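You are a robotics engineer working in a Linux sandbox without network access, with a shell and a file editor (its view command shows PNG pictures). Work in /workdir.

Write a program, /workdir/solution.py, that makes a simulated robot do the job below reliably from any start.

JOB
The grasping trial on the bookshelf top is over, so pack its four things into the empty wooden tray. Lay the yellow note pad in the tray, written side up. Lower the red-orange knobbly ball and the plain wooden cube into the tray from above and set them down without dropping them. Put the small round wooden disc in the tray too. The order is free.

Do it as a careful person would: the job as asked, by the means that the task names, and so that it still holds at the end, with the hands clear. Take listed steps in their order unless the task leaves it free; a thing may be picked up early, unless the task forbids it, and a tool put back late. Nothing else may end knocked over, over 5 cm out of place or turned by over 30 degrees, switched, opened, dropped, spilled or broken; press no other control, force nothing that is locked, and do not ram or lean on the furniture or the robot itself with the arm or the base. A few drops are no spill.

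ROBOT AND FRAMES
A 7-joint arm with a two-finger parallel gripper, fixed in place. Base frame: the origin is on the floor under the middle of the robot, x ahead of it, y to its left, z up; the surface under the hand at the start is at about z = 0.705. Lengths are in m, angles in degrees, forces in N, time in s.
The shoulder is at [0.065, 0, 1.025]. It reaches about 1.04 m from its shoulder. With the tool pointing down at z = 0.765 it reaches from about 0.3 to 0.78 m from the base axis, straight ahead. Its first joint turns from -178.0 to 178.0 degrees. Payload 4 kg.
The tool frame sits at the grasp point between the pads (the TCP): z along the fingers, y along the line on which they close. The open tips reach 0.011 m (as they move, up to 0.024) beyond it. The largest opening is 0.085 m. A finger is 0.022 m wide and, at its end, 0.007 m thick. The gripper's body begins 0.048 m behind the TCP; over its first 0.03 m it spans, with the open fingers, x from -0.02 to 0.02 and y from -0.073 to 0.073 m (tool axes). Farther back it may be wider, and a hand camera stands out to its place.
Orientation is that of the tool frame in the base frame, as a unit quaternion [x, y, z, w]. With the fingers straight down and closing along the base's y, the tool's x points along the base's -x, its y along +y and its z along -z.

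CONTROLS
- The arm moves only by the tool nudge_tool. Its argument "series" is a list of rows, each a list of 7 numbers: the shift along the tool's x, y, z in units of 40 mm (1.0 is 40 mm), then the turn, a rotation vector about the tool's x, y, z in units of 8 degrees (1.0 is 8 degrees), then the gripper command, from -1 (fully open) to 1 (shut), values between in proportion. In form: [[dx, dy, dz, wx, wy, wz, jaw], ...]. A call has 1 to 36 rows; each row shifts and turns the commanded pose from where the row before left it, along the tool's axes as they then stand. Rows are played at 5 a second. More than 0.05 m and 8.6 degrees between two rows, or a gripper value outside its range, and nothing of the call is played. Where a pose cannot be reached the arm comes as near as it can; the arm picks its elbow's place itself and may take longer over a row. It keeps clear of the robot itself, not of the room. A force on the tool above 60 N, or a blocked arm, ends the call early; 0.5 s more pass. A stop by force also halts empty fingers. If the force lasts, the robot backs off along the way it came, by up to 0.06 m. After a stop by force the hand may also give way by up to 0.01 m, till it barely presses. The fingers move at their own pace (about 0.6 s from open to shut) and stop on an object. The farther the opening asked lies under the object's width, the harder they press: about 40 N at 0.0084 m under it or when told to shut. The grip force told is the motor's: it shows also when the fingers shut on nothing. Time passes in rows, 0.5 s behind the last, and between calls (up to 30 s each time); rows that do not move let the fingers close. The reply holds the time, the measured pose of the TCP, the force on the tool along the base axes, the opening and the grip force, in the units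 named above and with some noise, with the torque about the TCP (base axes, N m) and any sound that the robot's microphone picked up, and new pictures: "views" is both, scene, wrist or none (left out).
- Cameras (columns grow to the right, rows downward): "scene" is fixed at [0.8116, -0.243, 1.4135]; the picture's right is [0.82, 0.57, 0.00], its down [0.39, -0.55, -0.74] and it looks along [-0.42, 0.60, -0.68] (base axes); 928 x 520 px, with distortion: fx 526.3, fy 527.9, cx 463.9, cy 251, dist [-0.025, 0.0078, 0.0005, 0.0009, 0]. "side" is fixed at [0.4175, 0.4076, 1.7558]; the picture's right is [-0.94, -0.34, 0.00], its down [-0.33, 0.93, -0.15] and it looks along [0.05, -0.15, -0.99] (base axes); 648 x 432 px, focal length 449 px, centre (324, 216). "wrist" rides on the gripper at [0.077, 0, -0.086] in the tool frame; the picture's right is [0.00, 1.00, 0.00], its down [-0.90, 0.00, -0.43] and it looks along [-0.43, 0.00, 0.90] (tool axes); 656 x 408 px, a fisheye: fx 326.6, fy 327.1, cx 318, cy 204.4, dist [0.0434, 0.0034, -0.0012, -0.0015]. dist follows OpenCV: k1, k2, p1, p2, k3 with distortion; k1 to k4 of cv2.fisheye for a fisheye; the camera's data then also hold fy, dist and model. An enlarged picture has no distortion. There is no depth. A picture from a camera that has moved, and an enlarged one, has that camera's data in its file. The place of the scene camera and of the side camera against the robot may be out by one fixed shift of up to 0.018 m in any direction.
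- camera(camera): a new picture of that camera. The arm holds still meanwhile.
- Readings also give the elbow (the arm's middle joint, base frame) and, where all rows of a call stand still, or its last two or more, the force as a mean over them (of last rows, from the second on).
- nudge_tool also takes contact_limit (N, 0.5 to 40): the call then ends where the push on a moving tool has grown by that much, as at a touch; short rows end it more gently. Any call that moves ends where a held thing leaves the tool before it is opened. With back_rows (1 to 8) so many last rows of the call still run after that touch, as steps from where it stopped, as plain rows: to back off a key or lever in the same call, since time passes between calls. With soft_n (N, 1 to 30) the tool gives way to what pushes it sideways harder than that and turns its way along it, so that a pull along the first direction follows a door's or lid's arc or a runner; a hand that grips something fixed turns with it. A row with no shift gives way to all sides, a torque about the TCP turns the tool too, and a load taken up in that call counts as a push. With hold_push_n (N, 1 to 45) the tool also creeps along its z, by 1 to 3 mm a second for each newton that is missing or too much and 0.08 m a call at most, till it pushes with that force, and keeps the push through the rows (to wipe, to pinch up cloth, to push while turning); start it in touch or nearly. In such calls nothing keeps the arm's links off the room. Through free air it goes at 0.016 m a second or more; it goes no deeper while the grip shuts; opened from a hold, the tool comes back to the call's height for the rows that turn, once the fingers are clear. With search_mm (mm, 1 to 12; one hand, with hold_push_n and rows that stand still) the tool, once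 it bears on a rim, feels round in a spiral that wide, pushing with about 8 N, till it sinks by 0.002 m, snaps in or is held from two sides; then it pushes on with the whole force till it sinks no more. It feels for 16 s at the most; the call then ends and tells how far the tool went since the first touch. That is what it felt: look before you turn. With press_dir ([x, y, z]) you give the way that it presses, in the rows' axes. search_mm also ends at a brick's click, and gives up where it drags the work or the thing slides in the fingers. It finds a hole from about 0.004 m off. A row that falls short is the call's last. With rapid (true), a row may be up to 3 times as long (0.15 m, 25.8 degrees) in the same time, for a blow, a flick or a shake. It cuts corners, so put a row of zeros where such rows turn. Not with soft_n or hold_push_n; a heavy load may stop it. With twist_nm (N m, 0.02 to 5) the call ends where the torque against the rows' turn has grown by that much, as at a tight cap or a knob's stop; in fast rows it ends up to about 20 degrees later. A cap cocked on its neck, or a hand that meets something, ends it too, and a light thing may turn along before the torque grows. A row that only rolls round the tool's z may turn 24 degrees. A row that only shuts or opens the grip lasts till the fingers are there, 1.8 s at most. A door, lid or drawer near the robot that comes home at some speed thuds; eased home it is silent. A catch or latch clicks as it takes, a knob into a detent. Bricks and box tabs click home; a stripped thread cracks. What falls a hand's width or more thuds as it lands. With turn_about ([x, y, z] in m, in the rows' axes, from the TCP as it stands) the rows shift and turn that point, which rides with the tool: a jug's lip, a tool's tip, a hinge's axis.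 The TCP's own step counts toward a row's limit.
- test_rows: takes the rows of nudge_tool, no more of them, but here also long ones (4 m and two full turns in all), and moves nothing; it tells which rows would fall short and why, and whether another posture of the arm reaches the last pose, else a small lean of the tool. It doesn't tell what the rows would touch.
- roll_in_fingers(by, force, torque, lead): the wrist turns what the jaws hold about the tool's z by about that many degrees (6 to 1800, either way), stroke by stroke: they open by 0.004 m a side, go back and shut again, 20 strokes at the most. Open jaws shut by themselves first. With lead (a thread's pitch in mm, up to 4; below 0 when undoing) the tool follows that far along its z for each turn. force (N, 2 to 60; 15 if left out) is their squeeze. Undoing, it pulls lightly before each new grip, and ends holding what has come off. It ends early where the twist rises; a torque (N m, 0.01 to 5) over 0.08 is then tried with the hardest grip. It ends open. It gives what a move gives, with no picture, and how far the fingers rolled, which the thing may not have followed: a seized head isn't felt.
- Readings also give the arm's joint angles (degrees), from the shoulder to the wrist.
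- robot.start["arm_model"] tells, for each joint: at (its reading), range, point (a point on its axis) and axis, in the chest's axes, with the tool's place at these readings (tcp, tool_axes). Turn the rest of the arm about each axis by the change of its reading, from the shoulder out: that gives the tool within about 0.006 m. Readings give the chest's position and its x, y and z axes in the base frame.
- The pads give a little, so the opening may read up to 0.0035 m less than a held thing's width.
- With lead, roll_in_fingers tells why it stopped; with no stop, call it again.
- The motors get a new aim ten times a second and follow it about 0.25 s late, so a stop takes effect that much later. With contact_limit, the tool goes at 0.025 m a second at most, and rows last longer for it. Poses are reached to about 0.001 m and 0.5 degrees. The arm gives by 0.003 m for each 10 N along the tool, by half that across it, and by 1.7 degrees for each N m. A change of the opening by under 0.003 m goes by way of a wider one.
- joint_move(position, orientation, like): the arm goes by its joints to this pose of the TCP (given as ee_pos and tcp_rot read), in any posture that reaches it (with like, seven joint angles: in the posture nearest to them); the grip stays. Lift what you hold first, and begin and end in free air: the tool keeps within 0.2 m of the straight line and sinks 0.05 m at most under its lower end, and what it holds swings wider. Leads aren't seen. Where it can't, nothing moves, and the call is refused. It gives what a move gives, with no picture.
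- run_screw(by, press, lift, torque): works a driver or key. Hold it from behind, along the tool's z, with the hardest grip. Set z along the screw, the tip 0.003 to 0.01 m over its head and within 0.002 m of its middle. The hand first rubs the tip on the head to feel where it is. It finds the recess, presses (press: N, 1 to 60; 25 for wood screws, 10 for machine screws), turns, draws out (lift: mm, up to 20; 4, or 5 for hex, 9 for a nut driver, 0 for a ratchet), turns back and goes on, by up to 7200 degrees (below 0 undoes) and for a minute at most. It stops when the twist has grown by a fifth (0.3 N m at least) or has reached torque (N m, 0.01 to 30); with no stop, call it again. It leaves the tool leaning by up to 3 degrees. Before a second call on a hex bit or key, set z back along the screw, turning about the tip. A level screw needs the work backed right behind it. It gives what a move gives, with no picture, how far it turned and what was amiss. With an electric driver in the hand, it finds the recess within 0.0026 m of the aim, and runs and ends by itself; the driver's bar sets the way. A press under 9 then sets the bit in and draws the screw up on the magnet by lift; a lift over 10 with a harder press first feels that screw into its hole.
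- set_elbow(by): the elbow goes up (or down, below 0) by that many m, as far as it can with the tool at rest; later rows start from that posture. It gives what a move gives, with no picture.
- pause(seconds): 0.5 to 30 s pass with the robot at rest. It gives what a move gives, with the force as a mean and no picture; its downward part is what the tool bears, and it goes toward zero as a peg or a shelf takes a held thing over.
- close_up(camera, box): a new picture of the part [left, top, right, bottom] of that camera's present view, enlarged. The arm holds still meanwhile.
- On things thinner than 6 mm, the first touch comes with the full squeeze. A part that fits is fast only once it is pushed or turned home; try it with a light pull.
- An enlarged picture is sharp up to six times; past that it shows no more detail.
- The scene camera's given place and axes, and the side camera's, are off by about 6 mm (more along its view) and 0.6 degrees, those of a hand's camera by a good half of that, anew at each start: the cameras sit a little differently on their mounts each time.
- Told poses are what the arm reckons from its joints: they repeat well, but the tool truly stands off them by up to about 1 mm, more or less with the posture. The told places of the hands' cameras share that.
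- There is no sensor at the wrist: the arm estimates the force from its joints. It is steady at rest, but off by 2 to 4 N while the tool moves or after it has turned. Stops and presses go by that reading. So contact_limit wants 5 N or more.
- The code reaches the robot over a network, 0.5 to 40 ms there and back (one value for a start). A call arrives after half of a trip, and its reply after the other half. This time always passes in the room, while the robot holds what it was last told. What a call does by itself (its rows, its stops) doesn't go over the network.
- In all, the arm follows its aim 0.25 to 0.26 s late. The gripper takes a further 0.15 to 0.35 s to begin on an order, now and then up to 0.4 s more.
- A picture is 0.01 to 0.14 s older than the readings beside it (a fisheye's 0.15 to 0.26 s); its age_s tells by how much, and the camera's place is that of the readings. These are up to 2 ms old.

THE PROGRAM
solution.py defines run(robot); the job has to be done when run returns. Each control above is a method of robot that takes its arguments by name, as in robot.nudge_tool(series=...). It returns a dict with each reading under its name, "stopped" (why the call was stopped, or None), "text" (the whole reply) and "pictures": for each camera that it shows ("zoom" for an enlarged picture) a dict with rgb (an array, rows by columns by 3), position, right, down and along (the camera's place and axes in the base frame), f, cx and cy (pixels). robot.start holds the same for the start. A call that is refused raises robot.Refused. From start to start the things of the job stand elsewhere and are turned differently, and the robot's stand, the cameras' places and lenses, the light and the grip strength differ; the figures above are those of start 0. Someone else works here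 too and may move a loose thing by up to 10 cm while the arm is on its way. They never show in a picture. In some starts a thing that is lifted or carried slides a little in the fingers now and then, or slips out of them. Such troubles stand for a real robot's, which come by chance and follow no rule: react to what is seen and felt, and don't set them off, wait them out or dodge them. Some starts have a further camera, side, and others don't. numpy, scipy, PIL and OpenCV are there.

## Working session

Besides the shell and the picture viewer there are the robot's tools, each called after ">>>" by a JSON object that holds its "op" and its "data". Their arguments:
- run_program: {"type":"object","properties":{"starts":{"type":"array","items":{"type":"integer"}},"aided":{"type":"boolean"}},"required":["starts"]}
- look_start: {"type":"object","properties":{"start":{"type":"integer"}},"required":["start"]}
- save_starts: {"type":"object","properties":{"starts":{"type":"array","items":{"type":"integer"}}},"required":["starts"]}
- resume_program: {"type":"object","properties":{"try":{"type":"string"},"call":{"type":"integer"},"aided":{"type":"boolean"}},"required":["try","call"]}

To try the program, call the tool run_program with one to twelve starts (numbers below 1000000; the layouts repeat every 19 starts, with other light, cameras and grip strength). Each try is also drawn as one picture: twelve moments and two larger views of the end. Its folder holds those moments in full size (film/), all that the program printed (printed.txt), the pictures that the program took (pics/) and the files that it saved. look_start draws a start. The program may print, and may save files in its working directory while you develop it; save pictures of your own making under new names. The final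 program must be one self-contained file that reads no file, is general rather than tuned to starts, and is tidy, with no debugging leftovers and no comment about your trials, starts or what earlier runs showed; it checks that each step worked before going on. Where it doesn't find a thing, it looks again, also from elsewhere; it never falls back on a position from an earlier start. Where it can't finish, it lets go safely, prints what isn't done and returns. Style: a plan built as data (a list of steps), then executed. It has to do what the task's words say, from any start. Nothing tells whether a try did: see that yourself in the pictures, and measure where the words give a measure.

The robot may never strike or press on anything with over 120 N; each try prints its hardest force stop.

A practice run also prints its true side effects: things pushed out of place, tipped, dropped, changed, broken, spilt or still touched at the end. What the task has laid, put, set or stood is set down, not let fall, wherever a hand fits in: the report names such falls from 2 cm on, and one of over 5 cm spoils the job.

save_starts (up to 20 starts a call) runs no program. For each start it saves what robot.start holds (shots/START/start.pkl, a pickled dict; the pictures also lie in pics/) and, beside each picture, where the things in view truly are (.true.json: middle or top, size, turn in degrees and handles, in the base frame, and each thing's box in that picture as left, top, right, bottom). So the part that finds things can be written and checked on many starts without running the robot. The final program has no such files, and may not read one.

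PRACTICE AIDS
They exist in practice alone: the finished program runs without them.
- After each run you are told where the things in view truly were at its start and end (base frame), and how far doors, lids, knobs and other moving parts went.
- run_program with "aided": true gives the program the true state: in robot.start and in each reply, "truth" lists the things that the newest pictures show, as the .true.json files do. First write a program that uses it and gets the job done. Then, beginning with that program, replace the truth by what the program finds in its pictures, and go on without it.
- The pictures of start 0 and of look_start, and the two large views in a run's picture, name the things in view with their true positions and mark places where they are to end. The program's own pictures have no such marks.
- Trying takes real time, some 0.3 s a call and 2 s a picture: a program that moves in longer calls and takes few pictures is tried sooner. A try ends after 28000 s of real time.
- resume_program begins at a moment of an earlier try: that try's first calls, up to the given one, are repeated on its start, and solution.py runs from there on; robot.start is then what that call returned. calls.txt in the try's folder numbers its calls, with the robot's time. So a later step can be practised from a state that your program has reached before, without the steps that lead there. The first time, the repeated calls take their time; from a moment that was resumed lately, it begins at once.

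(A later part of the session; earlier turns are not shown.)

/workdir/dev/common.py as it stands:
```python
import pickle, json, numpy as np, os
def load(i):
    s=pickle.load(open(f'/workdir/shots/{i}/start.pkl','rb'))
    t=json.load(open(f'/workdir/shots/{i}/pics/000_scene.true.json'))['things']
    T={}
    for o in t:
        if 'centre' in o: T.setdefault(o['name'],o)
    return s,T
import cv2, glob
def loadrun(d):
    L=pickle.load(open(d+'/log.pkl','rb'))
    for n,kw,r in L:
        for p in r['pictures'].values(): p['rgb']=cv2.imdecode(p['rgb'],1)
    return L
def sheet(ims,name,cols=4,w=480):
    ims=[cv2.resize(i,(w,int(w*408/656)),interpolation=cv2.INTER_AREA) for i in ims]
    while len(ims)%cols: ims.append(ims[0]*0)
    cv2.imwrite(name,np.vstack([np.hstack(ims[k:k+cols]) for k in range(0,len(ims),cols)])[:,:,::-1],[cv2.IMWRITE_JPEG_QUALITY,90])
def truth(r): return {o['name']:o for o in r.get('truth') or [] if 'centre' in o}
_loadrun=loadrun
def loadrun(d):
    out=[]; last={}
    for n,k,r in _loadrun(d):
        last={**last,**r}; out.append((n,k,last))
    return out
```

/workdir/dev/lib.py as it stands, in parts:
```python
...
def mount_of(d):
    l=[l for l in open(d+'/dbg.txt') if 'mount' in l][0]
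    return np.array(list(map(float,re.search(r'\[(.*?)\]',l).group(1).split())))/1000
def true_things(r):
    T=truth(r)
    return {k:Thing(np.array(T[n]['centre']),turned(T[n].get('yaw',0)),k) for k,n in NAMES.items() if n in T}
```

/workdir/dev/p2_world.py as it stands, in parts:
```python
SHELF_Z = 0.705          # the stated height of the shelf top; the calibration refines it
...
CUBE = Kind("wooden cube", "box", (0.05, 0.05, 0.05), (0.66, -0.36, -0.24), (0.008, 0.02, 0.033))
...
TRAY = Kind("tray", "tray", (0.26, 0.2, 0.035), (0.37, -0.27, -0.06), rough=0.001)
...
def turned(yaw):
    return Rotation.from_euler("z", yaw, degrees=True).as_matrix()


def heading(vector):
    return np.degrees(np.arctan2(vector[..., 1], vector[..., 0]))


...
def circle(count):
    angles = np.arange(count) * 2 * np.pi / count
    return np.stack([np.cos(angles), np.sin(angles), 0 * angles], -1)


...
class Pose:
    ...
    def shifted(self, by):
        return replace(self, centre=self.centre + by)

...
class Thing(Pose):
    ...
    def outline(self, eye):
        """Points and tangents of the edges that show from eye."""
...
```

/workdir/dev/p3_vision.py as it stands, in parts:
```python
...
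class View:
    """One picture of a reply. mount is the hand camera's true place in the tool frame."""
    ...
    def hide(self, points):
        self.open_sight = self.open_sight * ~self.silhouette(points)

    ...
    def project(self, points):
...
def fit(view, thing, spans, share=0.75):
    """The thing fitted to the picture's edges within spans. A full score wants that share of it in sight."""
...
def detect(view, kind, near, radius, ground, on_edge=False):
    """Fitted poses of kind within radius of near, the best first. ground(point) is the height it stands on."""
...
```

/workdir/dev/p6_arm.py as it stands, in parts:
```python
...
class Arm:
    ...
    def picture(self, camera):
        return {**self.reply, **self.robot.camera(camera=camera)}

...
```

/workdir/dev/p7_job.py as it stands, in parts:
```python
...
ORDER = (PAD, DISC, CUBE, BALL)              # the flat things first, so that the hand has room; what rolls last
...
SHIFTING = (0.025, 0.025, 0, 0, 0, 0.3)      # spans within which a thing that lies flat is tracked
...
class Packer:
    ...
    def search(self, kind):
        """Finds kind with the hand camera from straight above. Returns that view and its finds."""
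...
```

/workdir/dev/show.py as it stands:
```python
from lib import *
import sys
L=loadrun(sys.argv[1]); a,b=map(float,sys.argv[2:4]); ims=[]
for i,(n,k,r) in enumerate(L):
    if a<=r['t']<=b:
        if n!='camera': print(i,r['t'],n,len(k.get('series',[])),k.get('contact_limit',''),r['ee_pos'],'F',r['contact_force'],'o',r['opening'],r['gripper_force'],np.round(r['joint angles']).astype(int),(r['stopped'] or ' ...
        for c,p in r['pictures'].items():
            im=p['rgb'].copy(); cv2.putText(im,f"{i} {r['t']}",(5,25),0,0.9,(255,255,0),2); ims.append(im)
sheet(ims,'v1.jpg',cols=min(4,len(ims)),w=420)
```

```bash
cd /workdir && sed -n '18,120p' runs/018_start217/dbg.txt | cut -c1-230
```

```text
  look 47.8 [0.405 0.267] [('note pad', [0.5498, 0.0978], 0.96), ('wooden disc', [0.5392, 0.1351], 0.47), ('wooden cube', [0.2904, 0.3962], 0.97), ('knobbly ball', [0.3891, 0.2499], 0.32)]
  look 51.7 [0.658 0.208] [('note pad', [0.5486, 0.0984], 0.96), ('wooden disc', [0.5872, 0.4082], 0.88), ('wooden cube', [0.5627, 0.1193], 0.47), ('knobbly ball', [0.4152, 0.2525], 0.31)]
grasp note pad 51.7
  grasp [0.55   0.0986 0.7213] 47 0 0.0747
  stage 55.0 [-0.8 -0.4  0. ] [-1.2  0.5 85.7] 0.97
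  stage 58.5 [0.2 0.7 0. ] [ 0.6  1.  26.2] 0.95
  stage 60.3 [-0.2 -0.5  0. ] [-0.2 -0.4 10.9] 0.96
  grip 0.0759 35.2 [13.6, 50.4, 3.8, 95.8, -5.3, 34.0, 40.0]
carry note pad 62.0
INJECTED SHIFT ['tray'] 0.019 20
  place [0.4242 0.5793 0.7274] [0.4232 0.5727 0.7225] 140 0.0164
  height 0.055
  hold 64.1 [-0.7 -0.4 11.6] 0.8 0.96 0.0759
  place [0.4239 0.5795 0.7281] [0.4232 0.5727 0.7225] 140 0.0164
set_down note pad 69.8
  hold 69.8 [-0.3 -0.4 11.5] 0.4 0.95 0.0759
  tray 0.6
TROUBLE the tray has moved
find_tray note pad 69.8
  hold 73.8 [-0.4 -0.4 11.5] 0.5 0.93 0.0759
  look 73.8 [0.427 0.643] [('tray', [0.4502, 0.6458], 0.41)]
  hold 77.3 [-0.4 -0.4 11.8] 0.6 0.92 0.0759
  look 77.3 [0.393 0.64 ] [('tray', [0.41, 0.6379], 0.54), ('note pad', [0.3907, 0.6494], 0.3), ('knobbly ball', [0.2401, 0.4939], 0.78)]
  hold 80.1 [-0.5 -0.4 11.6] 0.7 0.94 0.0759
  look 80.1 [0.233 0.647] [('tray', [0.3673, 0.6258], 0.45), ('wooden disc', [0.0747, 0.6881], 0.53)]
  hold 82.9 [-0.4 -0.4 11.6] 0.6 0.94 0.0759
  look 82.9 [0.367 0.626] [('tray', [0.4392, 0.6827], 0.46), ('knobbly ball', [0.2405, 0.4941], 0.5)]
  hold 85.4 [-0.5 -0.4 11.5] 0.5 0.92 0.0759
  look 85.4 [0.439 0.683] [('tray', [0.4081, 0.6366], 0.89)]
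  hold 88.8 [-0.4 -0.4 11.6] 0.4 0.92 0.0759
  look 88.8 [0.534 0.474] [('tray', [0.4194, 0.5956], 0.37), ('wooden disc', [0.586, 0.4082], 0.85)]
  hold 92.6 [-0.5 -0.4 11.5] 0.7 0.96 0.0759
  look 92.6 [0.232 0.416] [('note pad', [0.3105, 0.3872], 0.45), ('wooden disc', [-0.0271, 0.3949], 0.43), ('wooden cube', [0.2896, 0.3949], 0.94), ('knobbly ball', [0.2428, 0.4947], 0.96)]
  hold 96.5 [-0.4 -0.4 12. ] 0.2 0.92 0.0759
  look 96.5 [0.64  0.335] [('note pad', [0.4463, 0.2045], 0.34), ('wooden disc', [0.5867, 0.4086], 0.89)]
  hold 99.4 [-0.7 -0.4 11.7] 0.4 0.93 0.0759
  look 99.4 [0.707 0.173] [('note pad', [0.9014, 0.0158], 0.43), ('wooden disc', [0.5877, 0.4092], 0.89), ('wooden cube', [0.858, 0.0372], 0.41)]
  hold 102.4 [-0.2 -0.4 11.2] 0.3 0.97 0.0759
  look 102.4 [0.73 0.  ] []
TROUBLE the tray is nowhere to be seen
find_tray note pad 102.4
  hold 107.8 [-0.  -0.4 11.3] 0.1 0.91 0.0759
  look 107.8 [0.408 0.637] [('tray', [0.3861, 0.6002], 0.45), ('knobbly ball', [0.2431, 0.4963], 0.3)]
  hold 111.1 [-0.8 -0.4 12. ] 0.9 0.91 0.0759
  look 111.1 [0.392 0.64 ] [('tray', [0.4085, 0.6359], 0.54), ('knobbly ball', [0.2395, 0.4941], 0.79)]
  hold 113.9 [-0.5 -0.4 11.8] 0.7 0.94 0.0759
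  look 113.9 [0.233 0.647] [('tray', [0.3674, 0.6257], 0.45), ('wooden disc', [0.0745, 0.6879], 0.52)]
  hold 116.7 [-0.6 -0.4 11.6] 0.7 0.94 0.0759
  look 116.7 [0.367 0.626] [('tray', [0.4358, 0.6791], 0.49), ('knobbly ball', [0.2396, 0.4939], 0.51)]
  hold 119.6 [-0.4 -0.4 11.7] 0.5 0.93 0.0759
  look 119.6 [0.436 0.679] [('tray', [0.4088, 0.6369], 0.87)]
  hold 123.0 [-0.5 -0.4 12. ] 0.7 0.87 0.0759
  look 123.0 [0.534 0.474] [('tray', [0.4193, 0.5959], 0.4), ('note pad', [0.3383, 0.6077], 0.51), ('wooden disc', [0.5862, 0.4082], 0.83)]
  hold 127.0 [-0.4 -0.4 11.5] 0.6 0.96 0.0759
  look 127.0 [0.232 0.416] [('wooden cube', [0.2894, 0.3953], 0.93), ('knobbly ball', [0.2428, 0.495], 0.96)]
  hold 130.9 [-0.6 -0.4 12.1] 0.3 0.9 0.0759
  look 130.9 [0.64  0.335] [('note pad', [0.4459, 0.2045], 0.35), ('wooden disc', [0.5867, 0.4088], 0.89)]
  hold 133.8 [-0.4 -0.4 11.6] 0.2 0.93 0.0759
  look 133.8 [0.707 0.173] [('note pad', [0.9021, 0.016], 0.43), ('wooden disc', [0.5876, 0.4093], 0.9), ('wooden cube', [0.8587, 0.0373], 0.42)]
  hold 136.8 [-0.3 -0.4 11.2] 0.4 0.96 0.0759
  look 136.8 [0.73 0.  ] []
TROUBLE the tray is nowhere to be seen
free_hand note pad 136.8
locate wooden disc 150.9
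  look 155.4 [0.409 0.637] [('tray', [0.4088, 0.6361], 0.89), ('knobbly ball', [0.2427, 0.4976], 0.66)]
  look 158.8 [0.587 0.409] [('note pad', [0.47, 0.2335], 0.51), ('wooden disc', [0.5862, 0.4085], 0.98), ('wooden cube', [0.4651, 0.2473], 0.54)]
  look 161.8 [0.695 0.315] [('note pad', [0.5179, 0.1867], 0.44), ('wooden disc', [0.5871, 0.4089], 0.91), ('wooden cube', [0.5313, 0.1833], 0.51)]
  look 164.6 [0.609 0.449] [('note pad', [0.4805, 0.2444], 0.35), ('wooden disc', [0.5863, 0.4082], 0.98), ('wooden cube', [0.4873, 0.2729], 0.39)]
  look 167.4 [0.695 0.315] [('note pad', [0.5183, 0.1867], 0.43), ('wooden disc', [0.5872, 0.409], 0.9), ('wooden cube', [0.911, 0.1813], 0.3)]
grasp wooden disc 167.4
INJECTED SHIFT ['wooden disc'] 0.079 84
  grasp [0.5941 0.4871 0.7316] 42 6 0.0471
  stage 171.0 [-6.8 -0.3  0. ] [-15.   -3.9  89.7] 0.07
TROUBLE it has moved
free_hand wooden disc 171.0
locate wooden disc 172.2
  look 174.8 [0.409 0.636] [('tray', [0.4089, 0.6361], 0.89), ('knobbly ball', [0.2425, 0.4977], 0.73)]
  look 178.1 [0.594 0.487] [('wooden disc', [0.5861, 0.4083], 0.91)]
  look 180.4 [0.586 0.408] [('note pad', [0.4701, 0.2332], 0.53), ('wooden disc', [0.5864, 0.4083], 0.98), ('wooden cube', [0.4609, 0.2426], 0.55)]
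  look 183.3 [0.695 0.315] [('note pad', [0.5136, 0.1824], 0.46), ('wooden disc', [0.5869, 0.4089], 0.92), ('wooden cube', [0.5311, 0.1833], 0.52)]
  look 186.2 [0.609 0.449] [('note pad', [0.4804, 0.2439], 0.35), ('wooden disc', [0.5864, 0.4078], 0.98), ('wooden cube', [0.4874, 0.2726], 0.39)]
  look 189.0 [0.695 0.315] [('note pad', [0.5132, 0.1825], 0.46), ('wooden disc', [0.5864, 0.409], 0.9), ('wooden cube', [0.5308, 0.1834], 0.52)]
grasp wooden disc 189.0
  grasp [0.5864 0.4083 0.7305] 30 0 0.0136
  stage 192.5 [-0.3 -0.3  0. ] [-1.2 -0.2 89.5] 0.84
  stage 195.5 [-0.2 -0.2  0. ] [-0.1 -0.2 41.4] 0.84
  stage 197.7 [-0.3  0.1  0. ] [-0.6 -0.2 14.4] 0.85
  grip 0.0389 34.8 [42.4, 67.5, 12.9, 50.8, -13.2, 63.0, -1.0]
carry wooden disc 199.4
INJECTED SHIFT ['tray'] 0.071 331
  place [0.4896 0.5362 0.7364] [0.493  0.5352 0.7225] 56 0.0119
  height 0.055
  hold 201.5 [-1.4 -0.2 15.6] 0.9 0.85 0.0389
  place [0.4902 0.537  0.7376] [0.493  0.5352 0.7225] 56 0.0117
set_down wooden disc 204.3
  hold 204.3 [-1.2 -0.2 15.7] 1.0 0.76 0.0389
  tray 0.25
TROUBLE the tray has moved
find_tray wooden disc 204.3
  hold 207.1 [-1.4 -0.2 16. ] 0.4 0.67 0.0389
  look 207.1 [0.471 0.602] [('tray', [0.4117, 0.6414], 0.79), ('note pad', [0.334, 0.6098], 0.36)]
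  hold 209.7 [-1.3 -0.2 16. ] 0.7 0.77 0.0389
  look 209.7 [0.412 0.641] [('tray', [0.4115, 0.6415], 0.75)]
```

```bash
cd /workdir && awk '/locate wooden cube/{f=1} f{print; n++} n>48{exit}' runs/018_start217/dbg.txt | cut -c1-250; cd dev; python3 show.py 018_start217 250 266.5 2>&1 | tail -20; cat lib.py
```

```text
locate wooden cube 227.9
  look 230.1 [0.411 0.641] [('tray', [0.4112, 0.6406], 0.86), ('wooden disc', [0.349, 0.6156], 0.89), ('knobbly ball', [0.2422, 0.4975], 0.7)]
  look 233.3 [0.289 0.395] [('note pad', [0.2999, 0.3924], 0.46), ('wooden disc', [0.2882, 0.4066], 0.39), ('wooden cube', [0.2896, 0.3955], 0.99), ('knobbly ball', [0.2434, 0.4955], 0.88)]
  look 236.4 [0.487 0.423] [('tray', [0.4439, 0.5801], 0.4), ('note pad', [0.451, 0.216], 0.53), ('wooden disc', [0.3503, 0.6157], 0.83), ('wooden cube', [0.5214, 0.2258], 0.31), ('knobbly ball', [0.2441, 0.4967], 0.72)]
grasp wooden cube 236.4
INJECTED SHIFT ['wooden cube'] 0.092 11
  grasp [0.3795 0.413  0.7364] 57 18 0.0217
  stage 239.5 [23.5 15.3  0. ] [-0.9 11.5 84.9] 0.23
TROUBLE it has moved
free_hand wooden cube 239.5
locate wooden cube 240.7
  look 242.6 [0.411 0.641] [('tray', [0.4116, 0.6403], 0.87), ('wooden disc', [0.3494, 0.6154], 0.86), ('knobbly ball', [0.2428, 0.4976], 0.67)]
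  look 245.7 [0.38  0.413] [('note pad', [0.2571, 0.3885], 0.61), ('wooden disc', [0.3031, 0.3998], 0.42), ('wooden cube', [0.2895, 0.3961], 0.85), ('knobbly ball', [0.2431, 0.4962], 0.89)]
  look 248.3 [0.289 0.396] [('note pad', [0.2997, 0.3927], 0.45), ('wooden disc', [0.3004, 0.3948], 0.41), ('wooden cube', [0.2899, 0.3971], 0.98), ('knobbly ball', [0.2432, 0.4957], 0.89)]
grasp wooden cube 248.3
  grasp [0.2899 0.3971 0.7474] 46 18 0.011
  stage 251.3 [ 1.3 -1.7  0. ] [-25.3   2.1  77.9] 0.54
TROUBLE it has moved
free_hand wooden cube 251.3
locate wooden cube 252.5
  look 254.8 [0.412 0.64 ] [('tray', [0.4111, 0.6408], 0.85), ('wooden disc', [0.3489, 0.6158], 0.86), ('knobbly ball', [0.2424, 0.498], 0.69)]
  look 257.9 [0.29  0.397] [('note pad', [0.3, 0.3925], 0.45), ('wooden disc', [0.2887, 0.4059], 0.39), ('wooden cube', [0.2898, 0.3965], 0.98), ('knobbly ball', [0.2435, 0.4953], 0.9)]
  look 260.4 [0.374 0.391] [('note pad', [0.4668, 0.2282], 0.51), ('wooden disc', [0.3048, 0.3989], 0.42), ('wooden cube', [0.2923, 0.3969], 0.87), ('knobbly ball', [0.2433, 0.4962], 0.92)]
  look 263.7 [0.385 0.551] [('tray', [0.4091, 0.6359], 0.72), ('note pad', [0.2828, 0.3668], 0.49), ('wooden disc', [0.35, 0.6155], 0.86), ('wooden cube', [0.2933, 0.4022], 0.83), ('knobbly ball', [0.2437, 0.4958], 0.56)]
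grasp wooden cube 263.7
  grasp [0.2898 0.3965 0.7474] 46 18 0.011
  stage 266.7 [ 1.3 -1.   0. ] [-24.3   1.9  77.3] 0.54
TROUBLE it has moved
free_hand wooden cube 266.7
locate wooden cube 267.9
  look 270.1 [0.411 0.641] [('tray', [0.4113, 0.6408], 0.87), ('wooden disc', [0.3491, 0.6158], 0.88), ('knobbly ball', [0.2422, 0.4977], 0.66)]
  look 273.3 [0.29  0.396] [('note pad', [0.2998, 0.3927], 0.46), ('wooden disc', [0.2885, 0.4061], 0.39), ('wooden cube', [0.2903, 0.3969], 0.99), ('knobbly ball', [0.2432, 0.4956], 0.91)]
  look 275.8 [0.374 0.391] [('note pad', [0.2589, 0.3927], 0.55), ('wooden disc', [0.3054, 0.3975], 0.38), ('wooden cube', [0.2922, 0.3965], 0.87), ('knobbly ball', [0.2432, 0.4957], 0.91)]
  look 279.2 [0.385 0.551] [('tray', [0.4091, 0.6361], 0.73), ('note pad', [0.2828, 0.367], 0.48), ('wooden disc', [0.35, 0.6156], 0.89), ('wooden cube', [0.2934, 0.4026], 0.82), ('knobbly ball', [0.2439, 0.496], 0.59)]
grasp wooden cube 279.2
  grasp [0.2903 0.3969 0.7474] 46 18 0.011
  stage 282.2 [ 0.8 -1.6  0. ] [-25.7   1.5  77. ] 0.54
TROUBLE it has moved
free_hand wooden cube 282.2
locate knobbly ball 283.5
  look 285.6 [0.411 0.641] [('tray', [0.4112, 0.6407], 0.87), ('wooden disc', [0.3491, 0.6159], 0.86), ('knobbly ball', [0.2424, 0.4979], 0.69)]
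  look 288.7 [0.242 0.498] [('note pad', [0.2975, 0.3598], 0.57), ('wooden disc', [0.295, 0.4021], 0.33), ('wooden cube', [0.2871, 0.3997], 0.75), ('knobbly ball', [0.2425, 0.4955], 0.95)]
  look 291.8 [0.374 0.391] [('note pad', [0.2588, 0.3932], 0.56), ('wooden disc', [0.5282, 0.1965], 0.35), ('wooden cube', [0.2923, 0.3968], 0.87), ('knobbly ball', [0.2438, 0.4962], 0.86)]
grasp knobbly ball 291.8
INJECTED SHIFT ['knobbly ball'] 0.013 102
  grasp [0.24   0.5079 0.7369] 71 18 0.0232
  stage 295.6 [  2.3 -12.2   0. ] [-33.1   6.8  68.1] 0.95
TROUBLE it has moved
free_hand knobbly ball 295.6
Traceback (most recent call last):
  File "/workdir/dev/show.py", line 3, in <module>
    L=loadrun(sys.argv[1]); a,b=map(float,sys.argv[2:4]); ims=[]
  File "/workdir/dev/common.py", line 23, in loadrun
    for n,k,r in _loadrun(d):
                 ~~~~~~~~^^^
  File "/workdir/dev/common.py", line 11, in loadrun
    L=pickle.load(open(d+'/log.pkl','rb'))
                  ~~~~^^^^^^^^^^^^^^^^^^^
FileNotFoundError: [Errno 2] No such file or directory: '018_start217/log.pkl'
import glob as _g
for _f in sorted(_g.glob('/workdir/dev/p[0-9]_*.py')): exec(compile(open(_f).read(),_f,'exec'))
from common import *
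np.set_printoptions(precision=2,suppress=True,linewidth=200)
NAMES={PAD:'note pad',CUBE:'wooden cube',DISC:'wooden disc',BALL:'knobbly ball',TRAY:'block tray'}
import re,glob,sys
def mount_of(d):
    l=[l for l in open(d+'/dbg.txt') if 'mount' in l][0]
    return np.array(list(map(float,re.search(r'\[(.*?)\]',l).group(1).split())))/1000
def true_things(r):
    T=truth(r)
    return {k:Thing(np.array(T[n]['centre']),turned(T[n].get('yaw',0)),k) for k,n in NAMES.items() if n in T}
```

```bash
cd /workdir/dev; cat common.py; python3 show.py ../runs/018_start217 248 251.5 2>&1 | tail -20
```

```text
import pickle, json, numpy as np, os
def load(i):
    s=pickle.load(open(f'/workdir/shots/{i}/start.pkl','rb'))
    t=json.load(open(f'/workdir/shots/{i}/pics/000_scene.true.json'))['things']
    T={}
    for o in t:
        if 'centre' in o: T.setdefault(o['name'],o)
    return s,T
import cv2, glob
def loadrun(d):
    L=pickle.load(open(d+'/log.pkl','rb'))
    for n,kw,r in L:
        for p in r['pictures'].values(): p['rgb']=cv2.imdecode(p['rgb'],1)
    return L
def sheet(ims,name,cols=4,w=480):
    ims=[cv2.resize(i,(w,int(w*408/656)),interpolation=cv2.INTER_AREA) for i in ims]
    while len(ims)%cols: ims.append(ims[0]*0)
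    cv2.imwrite(name,np.vstack([np.hstack(ims[k:k+cols]) for k in range(0,len(ims),cols)])[:,:,::-1],[cv2.IMWRITE_JPEG_QUALITY,90])
def truth(r): return {o['name']:o for o in r.get('truth') or [] if 'centre' in o}
_loadrun=loadrun
def loadrun(d):
    out=[]; last={}
    for n,k,r in _loadrun(d):
        last={**last,**r}; out.append((n,k,last))
    return out
149 248.3 nudge_tool 6  [0.2689, 0.3622, 0.894] F [0.8, 0.1, 0.2] o 0.0853 0.1 [ 66  20   7 115  -5  35   5] 
151 251.3 nudge_tool 6  [0.2896, 0.3968, 0.8229] F [0.8, 0.2, 0.2] o 0.0651 0.1 [ 73  30  13 121  -6  13 -12] 
```

View /workdir/dev/v1.jpg

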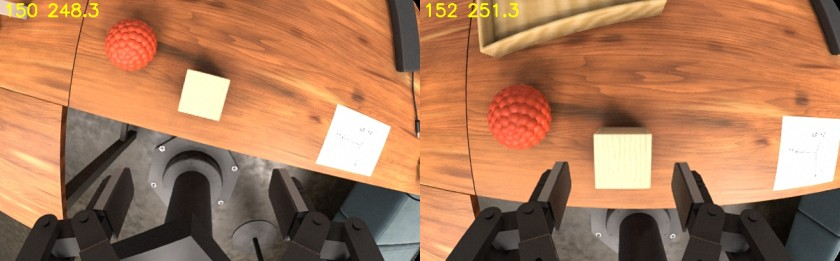

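```bash
cd /workdir/dev; cat > t_c.py <<'E'
from lib import *
d='../runs/018_start217'; L=loadrun(d); m=mount_of(d); print(m)
v=View(L[150][2],'wrist',m)
c=detect(v,CUBE,np.array([0.289,0.396,0.725]),0.25,lambda p:SHELF_Z)[0]; print(c.centre*1000,heading(c.axes[:,0]),c.score)
v=View(L[152][2],'wrist',m)
im=cv2.resize(v.picture['rgb'],None,fx=4,fy=4,interpolation=cv2.INTER_CUBIC)
for part,col in ((0.2,(0,0,255)),(0.5,(0,255,0)),(1,(255,0,255))):
    f=fit(v,c,np.multiply(SHIFTING,part),share=0.5); print(part,f.centre*1000,heading(f.axes[:,0]),f.score)
    if part==0.2:
      for p in v.project(f.outline(v.eye)[0]): cv2.circle(im,tuple(np.int32((p+0.5)*4)),2,col,-1)
f=fit(v,c,(0.005,0.005,0.006,0,0,0.06),share=0.5); print(f.centre*1000,heading(f.axes[:,0]),f.score)
print(truth(L[152][2])['wooden cube'])
cv2.imwrite('v1.jpg',im[700:1300,950:1600,::-1])
E
python3 t_c.py
```

```text
[ 0.08  0.   -0.09]
[289.47 395.92 730.  ] 45.780758496431076 0.9875100988573682
0.2 [288.94 395.46 730.  ] 45.84187236954495 0.9372009544310322
0.5 [288.94 395.46 730.  ] 45.84045089944489 0.9372466023766886
1 [288.94 395.46 730.  ] 45.83070583945005 0.9371873579251206
[288.93 395.45 729.96] 45.83704104701189 0.9372450969422588
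{'name': 'wooden cube', 'centre': [0.289, 0.395, 0.73], 'size': [0.05, 0.05, 0.05], 'yaw': 46.0, 'tilt': 0, 'foot_top_z': [0.705, 0.755]}
```

View /workdir/dev/v1.jpg

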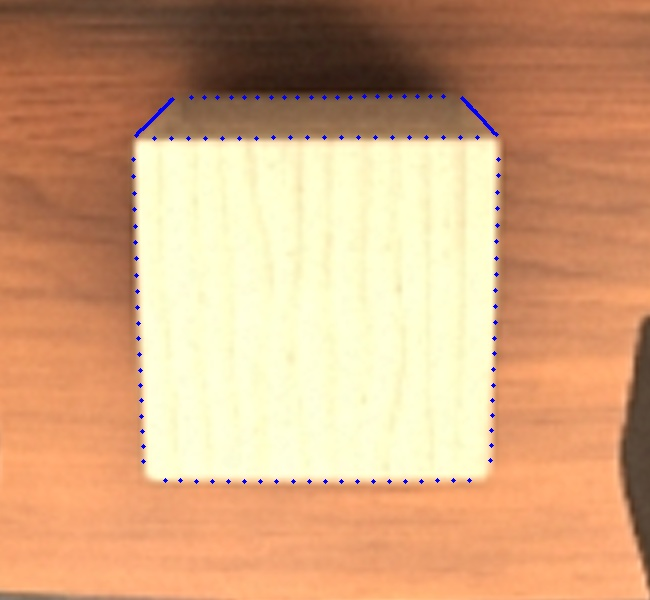

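```bash
cd /workdir/dev; cat > t_f.py <<'E'
import glob,re,ast,numpy as np,collections
C=collections.defaultdict(list); N=0
for f in sorted(glob.glob('../runs/*/dbg.txt')):
    rows=[]
    for l in open(f):
        m=re.match(r"\s*look (\S+) \[(.*?)\] (\[.*\])$",l)
        if m:
            try: rows.append((m.group(1),np.array(list(map(float,m.group(2).split()))),ast.literal_eval(m.group(3))))
            except Exception: pass
    if re.search(r'01[2-6]_',f): continue
    good=collections.defaultdict(list)
    for t,p,fs in rows:
        for x in fs:
            if x[-1]>0.75: good[x[0]].append(np.array(x[1][:2]))
    for t,p,fs in rows:
        N+=1
        for x in fs:
            c=np.array(x[1][:2])
            if x[-1]>0.58 and good[x[0]] and min(np.linalg.norm(c-g) for g in good[x[0]])>0.02:
                over=[(y[0][-4:],y[-1]) for y in fs if y is not x and y[0]!='tray' and y[-1]>x[-1] and np.linalg.norm(np.array(y[1][:2])-c)<0.05]
                C[x[0]].append((f[8:-8],x[-1],round(float(np.linalg.norm(c-p)),2),over))
print(N)
for k,v in C.items(): print(k,len(v),sorted(v,key=lambda r:-r[1])[:10])
E
python3 t_f.py
```

```text
1136
note pad 37 [('011_start2014', 0.67, 0.14, []), ('010_start106', 0.66, 0.15, []), ('010_start108', 0.66, 0.15, []), ('018_start217', 0.66, 0.13, []), ('018_start217', 0.65, 0.2, []), ('018_start217', 0.64, 0.2, []), ('018_start217', 0.64, 0.2, []), ('018_start217', 0.64, 0.2, []), ('010_start104', 0.63, 0.21, []), ('017_start215', 0.63, 0.21, [])]
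wooden cube 44 [('010_start107', 0.75, 0.07, []), ('010_start107', 0.75, 0.07, []), ('010_start107', 0.74, 0.07, []), ('010_start107', 0.74, 0.07, []), ('010_start107', 0.74, 0.07, []), ('010_start107', 0.74, 0.07, []), ('011_start2011', 0.74, 0.08, []), ('017_start216', 0.74, 0.02, []), ('011_start2011', 0.73, 0.07, []), ('011_start2011', 0.73, 0.07, [])]
```

```bash
cd /workdir; awk '/locate wooden cube/{f=1} f{print; n++} n>12{exit}' runs/011_start2011/dbg.txt | cut -c1-250;  awk '/locate wooden cube/{f=1} f{print; n++} n>12{exit}' runs/010_start107/dbg.txt | cut -c1-250; cd dev; sed -i 's/^for k,v in C.items.*/for k,v in C.items(): print(k,len(v),sorted(set((a,b,c,len(d)) for a,b,c,d in v)))/' t_f.py; python3 t_f.py
```

```text
locate wooden cube 95.0
  look 97.1 [0.423 0.54 ] [('tray', [0.4234, 0.5397], 0.88), ('note pad', [0.4178, 0.4773], 0.94), ('wooden disc', [0.3556, 0.5644], 0.85), ('wooden cube', [0.3034, 0.3434], 0.76), ('knobbly ball', [0.2421, 0.4268], 0.77)]
  look 100.2 [0.303 0.343] [('wooden cube', [0.305, 0.342], 0.98), ('knobbly ball', [0.2435, 0.4252], 0.97)]
  look 103.3 [0.511 0.344] [('tray', [0.4431, 0.5123], 0.33), ('note pad', [0.4193, 0.4776], 0.84), ('wooden cube', [0.5252, 0.154], 0.3)]
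grasp wooden cube 103.3
  grasp [0.305  0.342  0.7351] 33 6 0.013
  stage 106.7 [ 0.  -0.5  0. ] [-9.6  1.3 79.1] 0.84
  stage 108.9 [-0.6 -0.1  0. ] [-6.  -0.5 54.4] 0.81
  stage 111.9 [ 0.3 -0.1  0. ] [-1.4 -0.3  5.3] 0.81
  grip 0.05 34.6 [59.5, 41.9, 4.9, 117.8, -2.9, 14.9, -20.3]
  sight [-2.1  0.1  6. ] 5.3 0.82
carry wooden cube 113.7
  place [0.4933 0.5165 0.7414] [0.4891 0.5155 0.7225] 33 0.0192
locate wooden cube 92.2
  look 94.7 [0.436 0.54 ] [('tray', [0.4316, 0.5373], 0.89), ('note pad', [0.4306, 0.4733], 0.94), ('wooden disc', [0.3616, 0.5561], 0.87), ('knobbly ball', [0.2778, 0.4598], 0.76)]
  look 98.7 [0.413 0.22 ] [('note pad', [0.4123, 0.4592], 0.62), ('wooden disc', [0.4341, 0.3979], 0.34), ('wooden cube', [0.4138, 0.2204], 0.98), ('knobbly ball', [0.2787, 0.459], 0.73)]
  look 101.5 [0.522 0.337] [('note pad', [0.4305, 0.4737], 0.93), ('wooden cube', [0.4129, 0.2201], 0.77), ('knobbly ball', [0.2789, 0.4603], 0.66)]
grasp wooden cube 101.5
  grasp [0.4138 0.2204 0.7341] 12 0 0.0878
  stage 105.6 [-0.3 -0.2  0. ] [ 0.1 -0.3 79. ] 0.9
  stage 107.8 [-0.1 -0.3  0. ] [-0.5  0.1 53.1] 0.88
  stage 110.9 [ 0.3 -0.   0. ] [ 0.6 -0.1  4.1] 0.87
  grip 0.0502 31.6 [35.5, 43.2, 5.4, 113.0, -9.1, 24.1, -11.3]
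  sight [0.6 0.1 4.3] 0.2 0.84
carry wooden cube 112.8
  place [0.5017 0.5185 0.7401] [0.4989 0.518  0.7225] 37 0.0195
1136
note pad 37 [('009_start13', 0.6, 0.13, 0), ('009_start5', 0.6, 0.27, 0), ('010_start104', 0.63, 0.21, 0), ('010_start106', 0.66, 0.15, 0), ('010_start108', 0.61, 0.13, 0), ('010_start108', 0.61, 0.2, 0), ('010_start108', 0.66, 0.15, 0), ('010_start110', 0.62, 0.22, 0), ('011_start2014', 0.6, 0.07, 0), ('011_start2014', 0.67, 0.14, 0), ('011_start2017', 0.6, 0.23, 0), ('011_start27182', 0.6, 0.08, 0), ('011_start999999', 0.6, 0.07, 0), ('017_start215', 0.63, 0.21, 0), ('017_start218', 0.59, 0.17, 0), ('017_start218', 0.62, 0.18, 0), ('017_start218', 0.63, 0.15, 0), ('017_start218', 0.63, 0.16, 0), ('018_start217', 0.59, 0.16, 0), ('018_start217', 0.6, 0.16, 0), ('018_start217', 0.61, 0.13, 1), ('018_start217', 0.61, 0.23, 0), ('018_start217', 0.64, 0.2, 0), ('018_start217', 0.65, 0.2, 0), ('018_start217', 0.66, 0.13, 0), ('018_start218', 0.59, 0.18, 0), ('018_start218', 0.59, 0.21, 0), ('018_start218', 0.61, 0.21, 0), ('018_start218', 0.63, 0.18, 0)]
wooden cube 44 [('009_start7', 0.7, 0.05, 1), ('010_start102', 0.69, 0.03, 0), ('010_start107', 0.68, 0.07, 0), ('010_start107', 0.74, 0.07, 0), ('010_start107', 0.75, 0.07, 0), ('011_start2011', 0.7, 0.07, 0), ('011_start2011', 0.71, 0.07, 0), ('011_start2011', 0.73, 0.07, 0), ('011_start2011', 0.74, 0.08, 0), ('011_start2012', 0.67, 0.07, 0), ('011_start2012', 0.7, 0.07, 0), ('011_start2012', 0.72, 0.07, 0), ('011_start2012', 0.73, 0.07, 0), ('011_start2016', 0.72, 0.07, 0), ('011_start2016', 0.73, 0.07, 0), ('011_start27182', 0.69, 0.07, 0), ('011_start27182', 0.7, 0.07, 0), ('011_start27182', 0.71, 0.07, 0), ('011_start27182', 0.72, 0.07, 0), ('017_start216', 0.74, 0.02, 0), ('017_start218', 0.59, 0.08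, 0), ('017_start218', 0.64, 0.04, 1), ('017_start218', 0.71, 0.01, 1), ('018_start217', 0.59, 0.09, 1), ('018_start217', 0.66, 0.05, 1), ('018_start218', 0.71, 0.02, 1)]
```

```bash
cd /workdir/dev; python3 show.py ../runs/018_start217 69.5 86 > /dev/null
```

```text
(no output)
```

View /workdir/dev/v1.jpg

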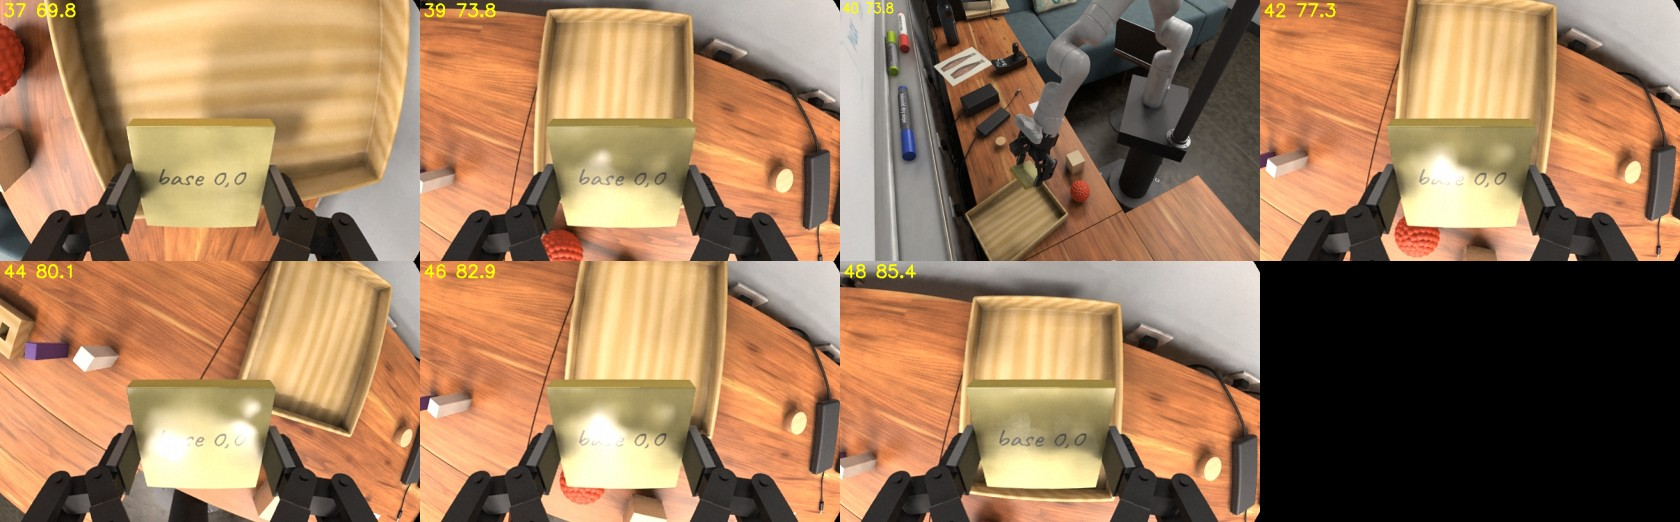

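```bash
cd /workdir/runs; for k in tray stage hold; do echo $k; grep -H "^  $k " 009*/dbg.txt 010*/dbg.txt 011*/dbg.txt | awk -v k=$k '{s=(k=="hold")?$(NF-1):$NF; split($1,a,"/"); print s, a[1]}' | sort -n | awk '{n++; if(n<=22) printf "%s(%s) ", $1, substr($2,10)} END{print "N="n}'; done; grep -h -A6 "INJECTED SHIFT \['tray" 017*/dbg.txt 018*/dbg.txt | grep -E "INJ|^  tray|set_down" | head -0; for f in 017*/dbg.txt 018*/dbg.txt; do awk '/INJECTED SHIFT \[.tray/{d=$(NF-1); w=1} w&&/^  tray/{printf "%s:%s ", d, $2; w=0}' $f; done
```

```text
tray
0.68(17) 0.68(17) 0.68(7) 0.68(7) 0.69(5) 0.7(1) 0.7(1) 0.71(1) 0.71(13) 0.71(2013) 0.72(13) 0.72(17) 0.73(14) 0.73(17) 0.74(1) 0.74(1) 0.74(14) 0.74(5) 0.75(1) 0.75(14) 0.76(5) 0.76(7) N=242
stage
0.17(7) 0.38(110) 0.71(2018) 0.74(17) 0.74(2018) 0.76(17) 0.76(105) 0.76(108) 0.76(2012) 0.76(2012) 0.77(2011) 0.78(5) 0.78(102) 0.78(105) 0.78(2015) 0.78(2017) 0.78(2018) 0.78(31415) 0.79(17) 0.79(5) 0.79(100) 0.79(108) N=365
hold
0.0386(31415) 0.0386(31415) 0.0386(31415) 0.0386(31415) 0.0386(999999) 0.0386(999999) 0.0386(999999) 0.0386(999999) 0.0387(106) 0.0387(106) 0.0387(106) 0.0387(106) 0.0387(110) 0.0387(110) 0.0387(110) 0.0387(110) 0.0387(2011) 0.0387(2011) 0.0387(2011) 0.0387(2011) 0.0387(2016) 0.0387(2016) N=485
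0.081:0.24 0.087:0.15 0.052:0.3 0.098:0.38 0.045:0.06 0.1:0.26 0.078:0.23 0.087:0.29 0.019:0.57 0.071:0.39 0.013:0.67 0.02:0.69 0.055:0.25 0.084:0.31 0.054:0.35 0.056:0.38 0.091:0.05 0.069:0.27 0.014:0.32 0.058:0.37 0.019:0.6 0.071:0.25 0.031:0.36 0.02:0.57 0.055:0.24 0.084:0.3 0.054:0.34 0.056:0.39 
```

```bash
cd /workdir/dev; cat > t_t.py <<'E'
from lib import *
rng=np.random.default_rng(0); R=[]
for d in sorted(glob.glob('../runs/009*')+glob.glob('../runs/010*'))[int(sys.argv[1])::2]:
    lines=open(d+'/dbg.txt').read().split('\n'); ts=[]; kind=None
    for a,b in zip(lines,lines[1:]):
        if a.startswith('set_down'): kind=[k for k in ORDER if k.name in a][0]
        if a.startswith('  hold') and b.startswith('  tray'): ts.append((float(a.split()[1]),kind))
    L=loadrun(d); m=mount_of(d); T={}
    for n,k,r in L:
        T.update(true_things(r))
        for t,kind in ts:
            if n=='camera' and abs(r['t']-t)<0.01 and 'wrist' in r['pictures']:
                v=View(r,'wrist',m); v.hide(T[kind].hull); row=[]
                for s in (0.002,0.01,0.015,0.02,0.03,0.05):
                    tr=T[TRAY].shifted(turned(rng.uniform(0,360))@[s,0,0])
                    row.append([fit(v,tr,(sp,sp,0,0,0,6*sp),share=0).score for sp in (0.005,0.025)])
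                R.append(row)
np.save(f't_t{sys.argv[1]}.npy',R)
E
(python3 t_t.py 0 & python3 t_t.py 1; wait); python3 - <<'E'
import numpy as np
np.set_printoptions(precision=2,suppress=True,linewidth=200)
R=np.concatenate([np.load(f'/workdir/dev/t_t{i}.npy') for i in (0,1)]); print(R.shape)
h,n=R[...,0],R[...,1]
print('here',np.sort(h[:,0])[:15]); print('gain',np.sort((n-h)[:,0])[-15:])
print('old',((h>0)&(h<.66)).mean(0))
for a,b in ((.5,.12),(.5,.08),(.55,.1),(.55,.15)): print(a,b,((h>0)&(h<np.maximum(a,n-b))).mean(0))
E
```

```text
(146, 6, 2)
here [0.77 0.78 0.79 0.79 0.8  0.81 0.81 0.82 0.82 0.82 0.82 0.83 0.84 0.84 0.84]
gain [0.   0.01 0.01 0.01 0.01 0.01 0.01 0.01 0.02 0.02 0.02 0.02 0.04 0.05 0.05]
old [0.   0.03 0.32 0.71 0.85 0.92]
0.5 0.12 [0.   0.17 0.62 0.87 0.91 0.86]
0.5 0.08 [0.   0.31 0.78 0.92 0.95 0.88]
0.55 0.1 [0.   0.23 0.68 0.9  0.94 0.91]
0.55 0.15 [0.   0.1  0.55 0.83 0.9  0.89]
```

```bash
cd /workdir/runs; for d in 011_start2014 011_start27182 011_start999999; do echo $d; grep -n -B1 -A1 -E "'note pad', \[[^]]*\], 0\.(6|67)\)" $d/dbg.txt | cut -c1-220 | head -8; done
```

```text
011_start2014
32-  look 60.1 [0.49 0.6 ] [('tray', [0.4904, 0.5999], 0.88), ('note pad', [0.4881, 0.5371], 0.95), ('wooden disc', [0.3667, 0.4272], 0.35), ('wooden cube', [0.384, 0.4321], 0.71), ('knobbly ball', [0.3148, 0.4956], 0.81
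33:  look 63.6 [0.593 0.272] [('note pad', [0.5407, 0.2279], 0.6), ('wooden disc', [0.5931, 0.273], 0.98), ('wooden cube', [0.5517, 0.247], 0.37)]
34-  look 66.6 [0.726 0.207] [('note pad', [0.5714, 0.1662], 0.52), ('wooden disc', [0.5762, 0.1425], 0.32), ('wooden cube', [0.5901, 0.1601], 0.41)]
35-  look 69.5 [0.662 0.353] [('note pad', [0.4897, 0.536], 0.86), ('wooden disc', [0.5933, 0.2723], 0.82), ('wooden cube', [0.5315, 0.2317], 0.39)]
36:  look 72.2 [0.726 0.207] [('note pad', [0.5875, 0.1824], 0.67), ('wooden disc', [0.5769, 0.1429], 0.32), ('wooden cube', [0.5905, 0.1607], 0.43)]
37-grasp wooden disc 72.2
011_start27182
57-  look 94.2 [0.436 0.54 ] [('tray', [0.4326, 0.5378], 0.9), ('note pad', [0.4321, 0.4755], 0.95), ('wooden disc', [0.3624, 0.5568], 0.83), ('wooden cube', [0.4346, 0.4948], 0.33), ('knobbly ball', [0.2785, 0.4595], 0.
58:  look 97.7 [0.413 0.221] [('note pad', [0.4839, 0.1757], 0.6), ('wooden disc', [0.4346, 0.399], 0.34), ('wooden cube', [0.4142, 0.2211], 0.98), ('knobbly ball', [0.2794, 0.4597], 0.73)]
59-  look 100.5 [0.521 0.33 ] [('note pad', [0.4317, 0.4758], 0.93), ('wooden cube', [0.4136, 0.2209], 0.83)]
011_start999999
32-  look 64.4 [0.351 0.593] [('tray', [0.3505, 0.5927], 0.88), ('note pad', [0.3493, 0.5284], 0.96), ('knobbly ball', [0.207, 0.4608], 0.63)]
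33:  look 68.0 [0.4  0.25] [('note pad', [0.4317, 0.1928], 0.6), ('wooden disc', [0.4004, 0.2497], 0.98), ('wooden cube', [0.229, 0.3507], 0.95)]
34-  look 70.8 [0.525 0.304] [('note pad', [0.4341, 0.1939], 0.56), ('wooden disc', [0.4005, 0.2505], 0.83), ('wooden cube', [0.4355, 0.2081], 0.39)]
```

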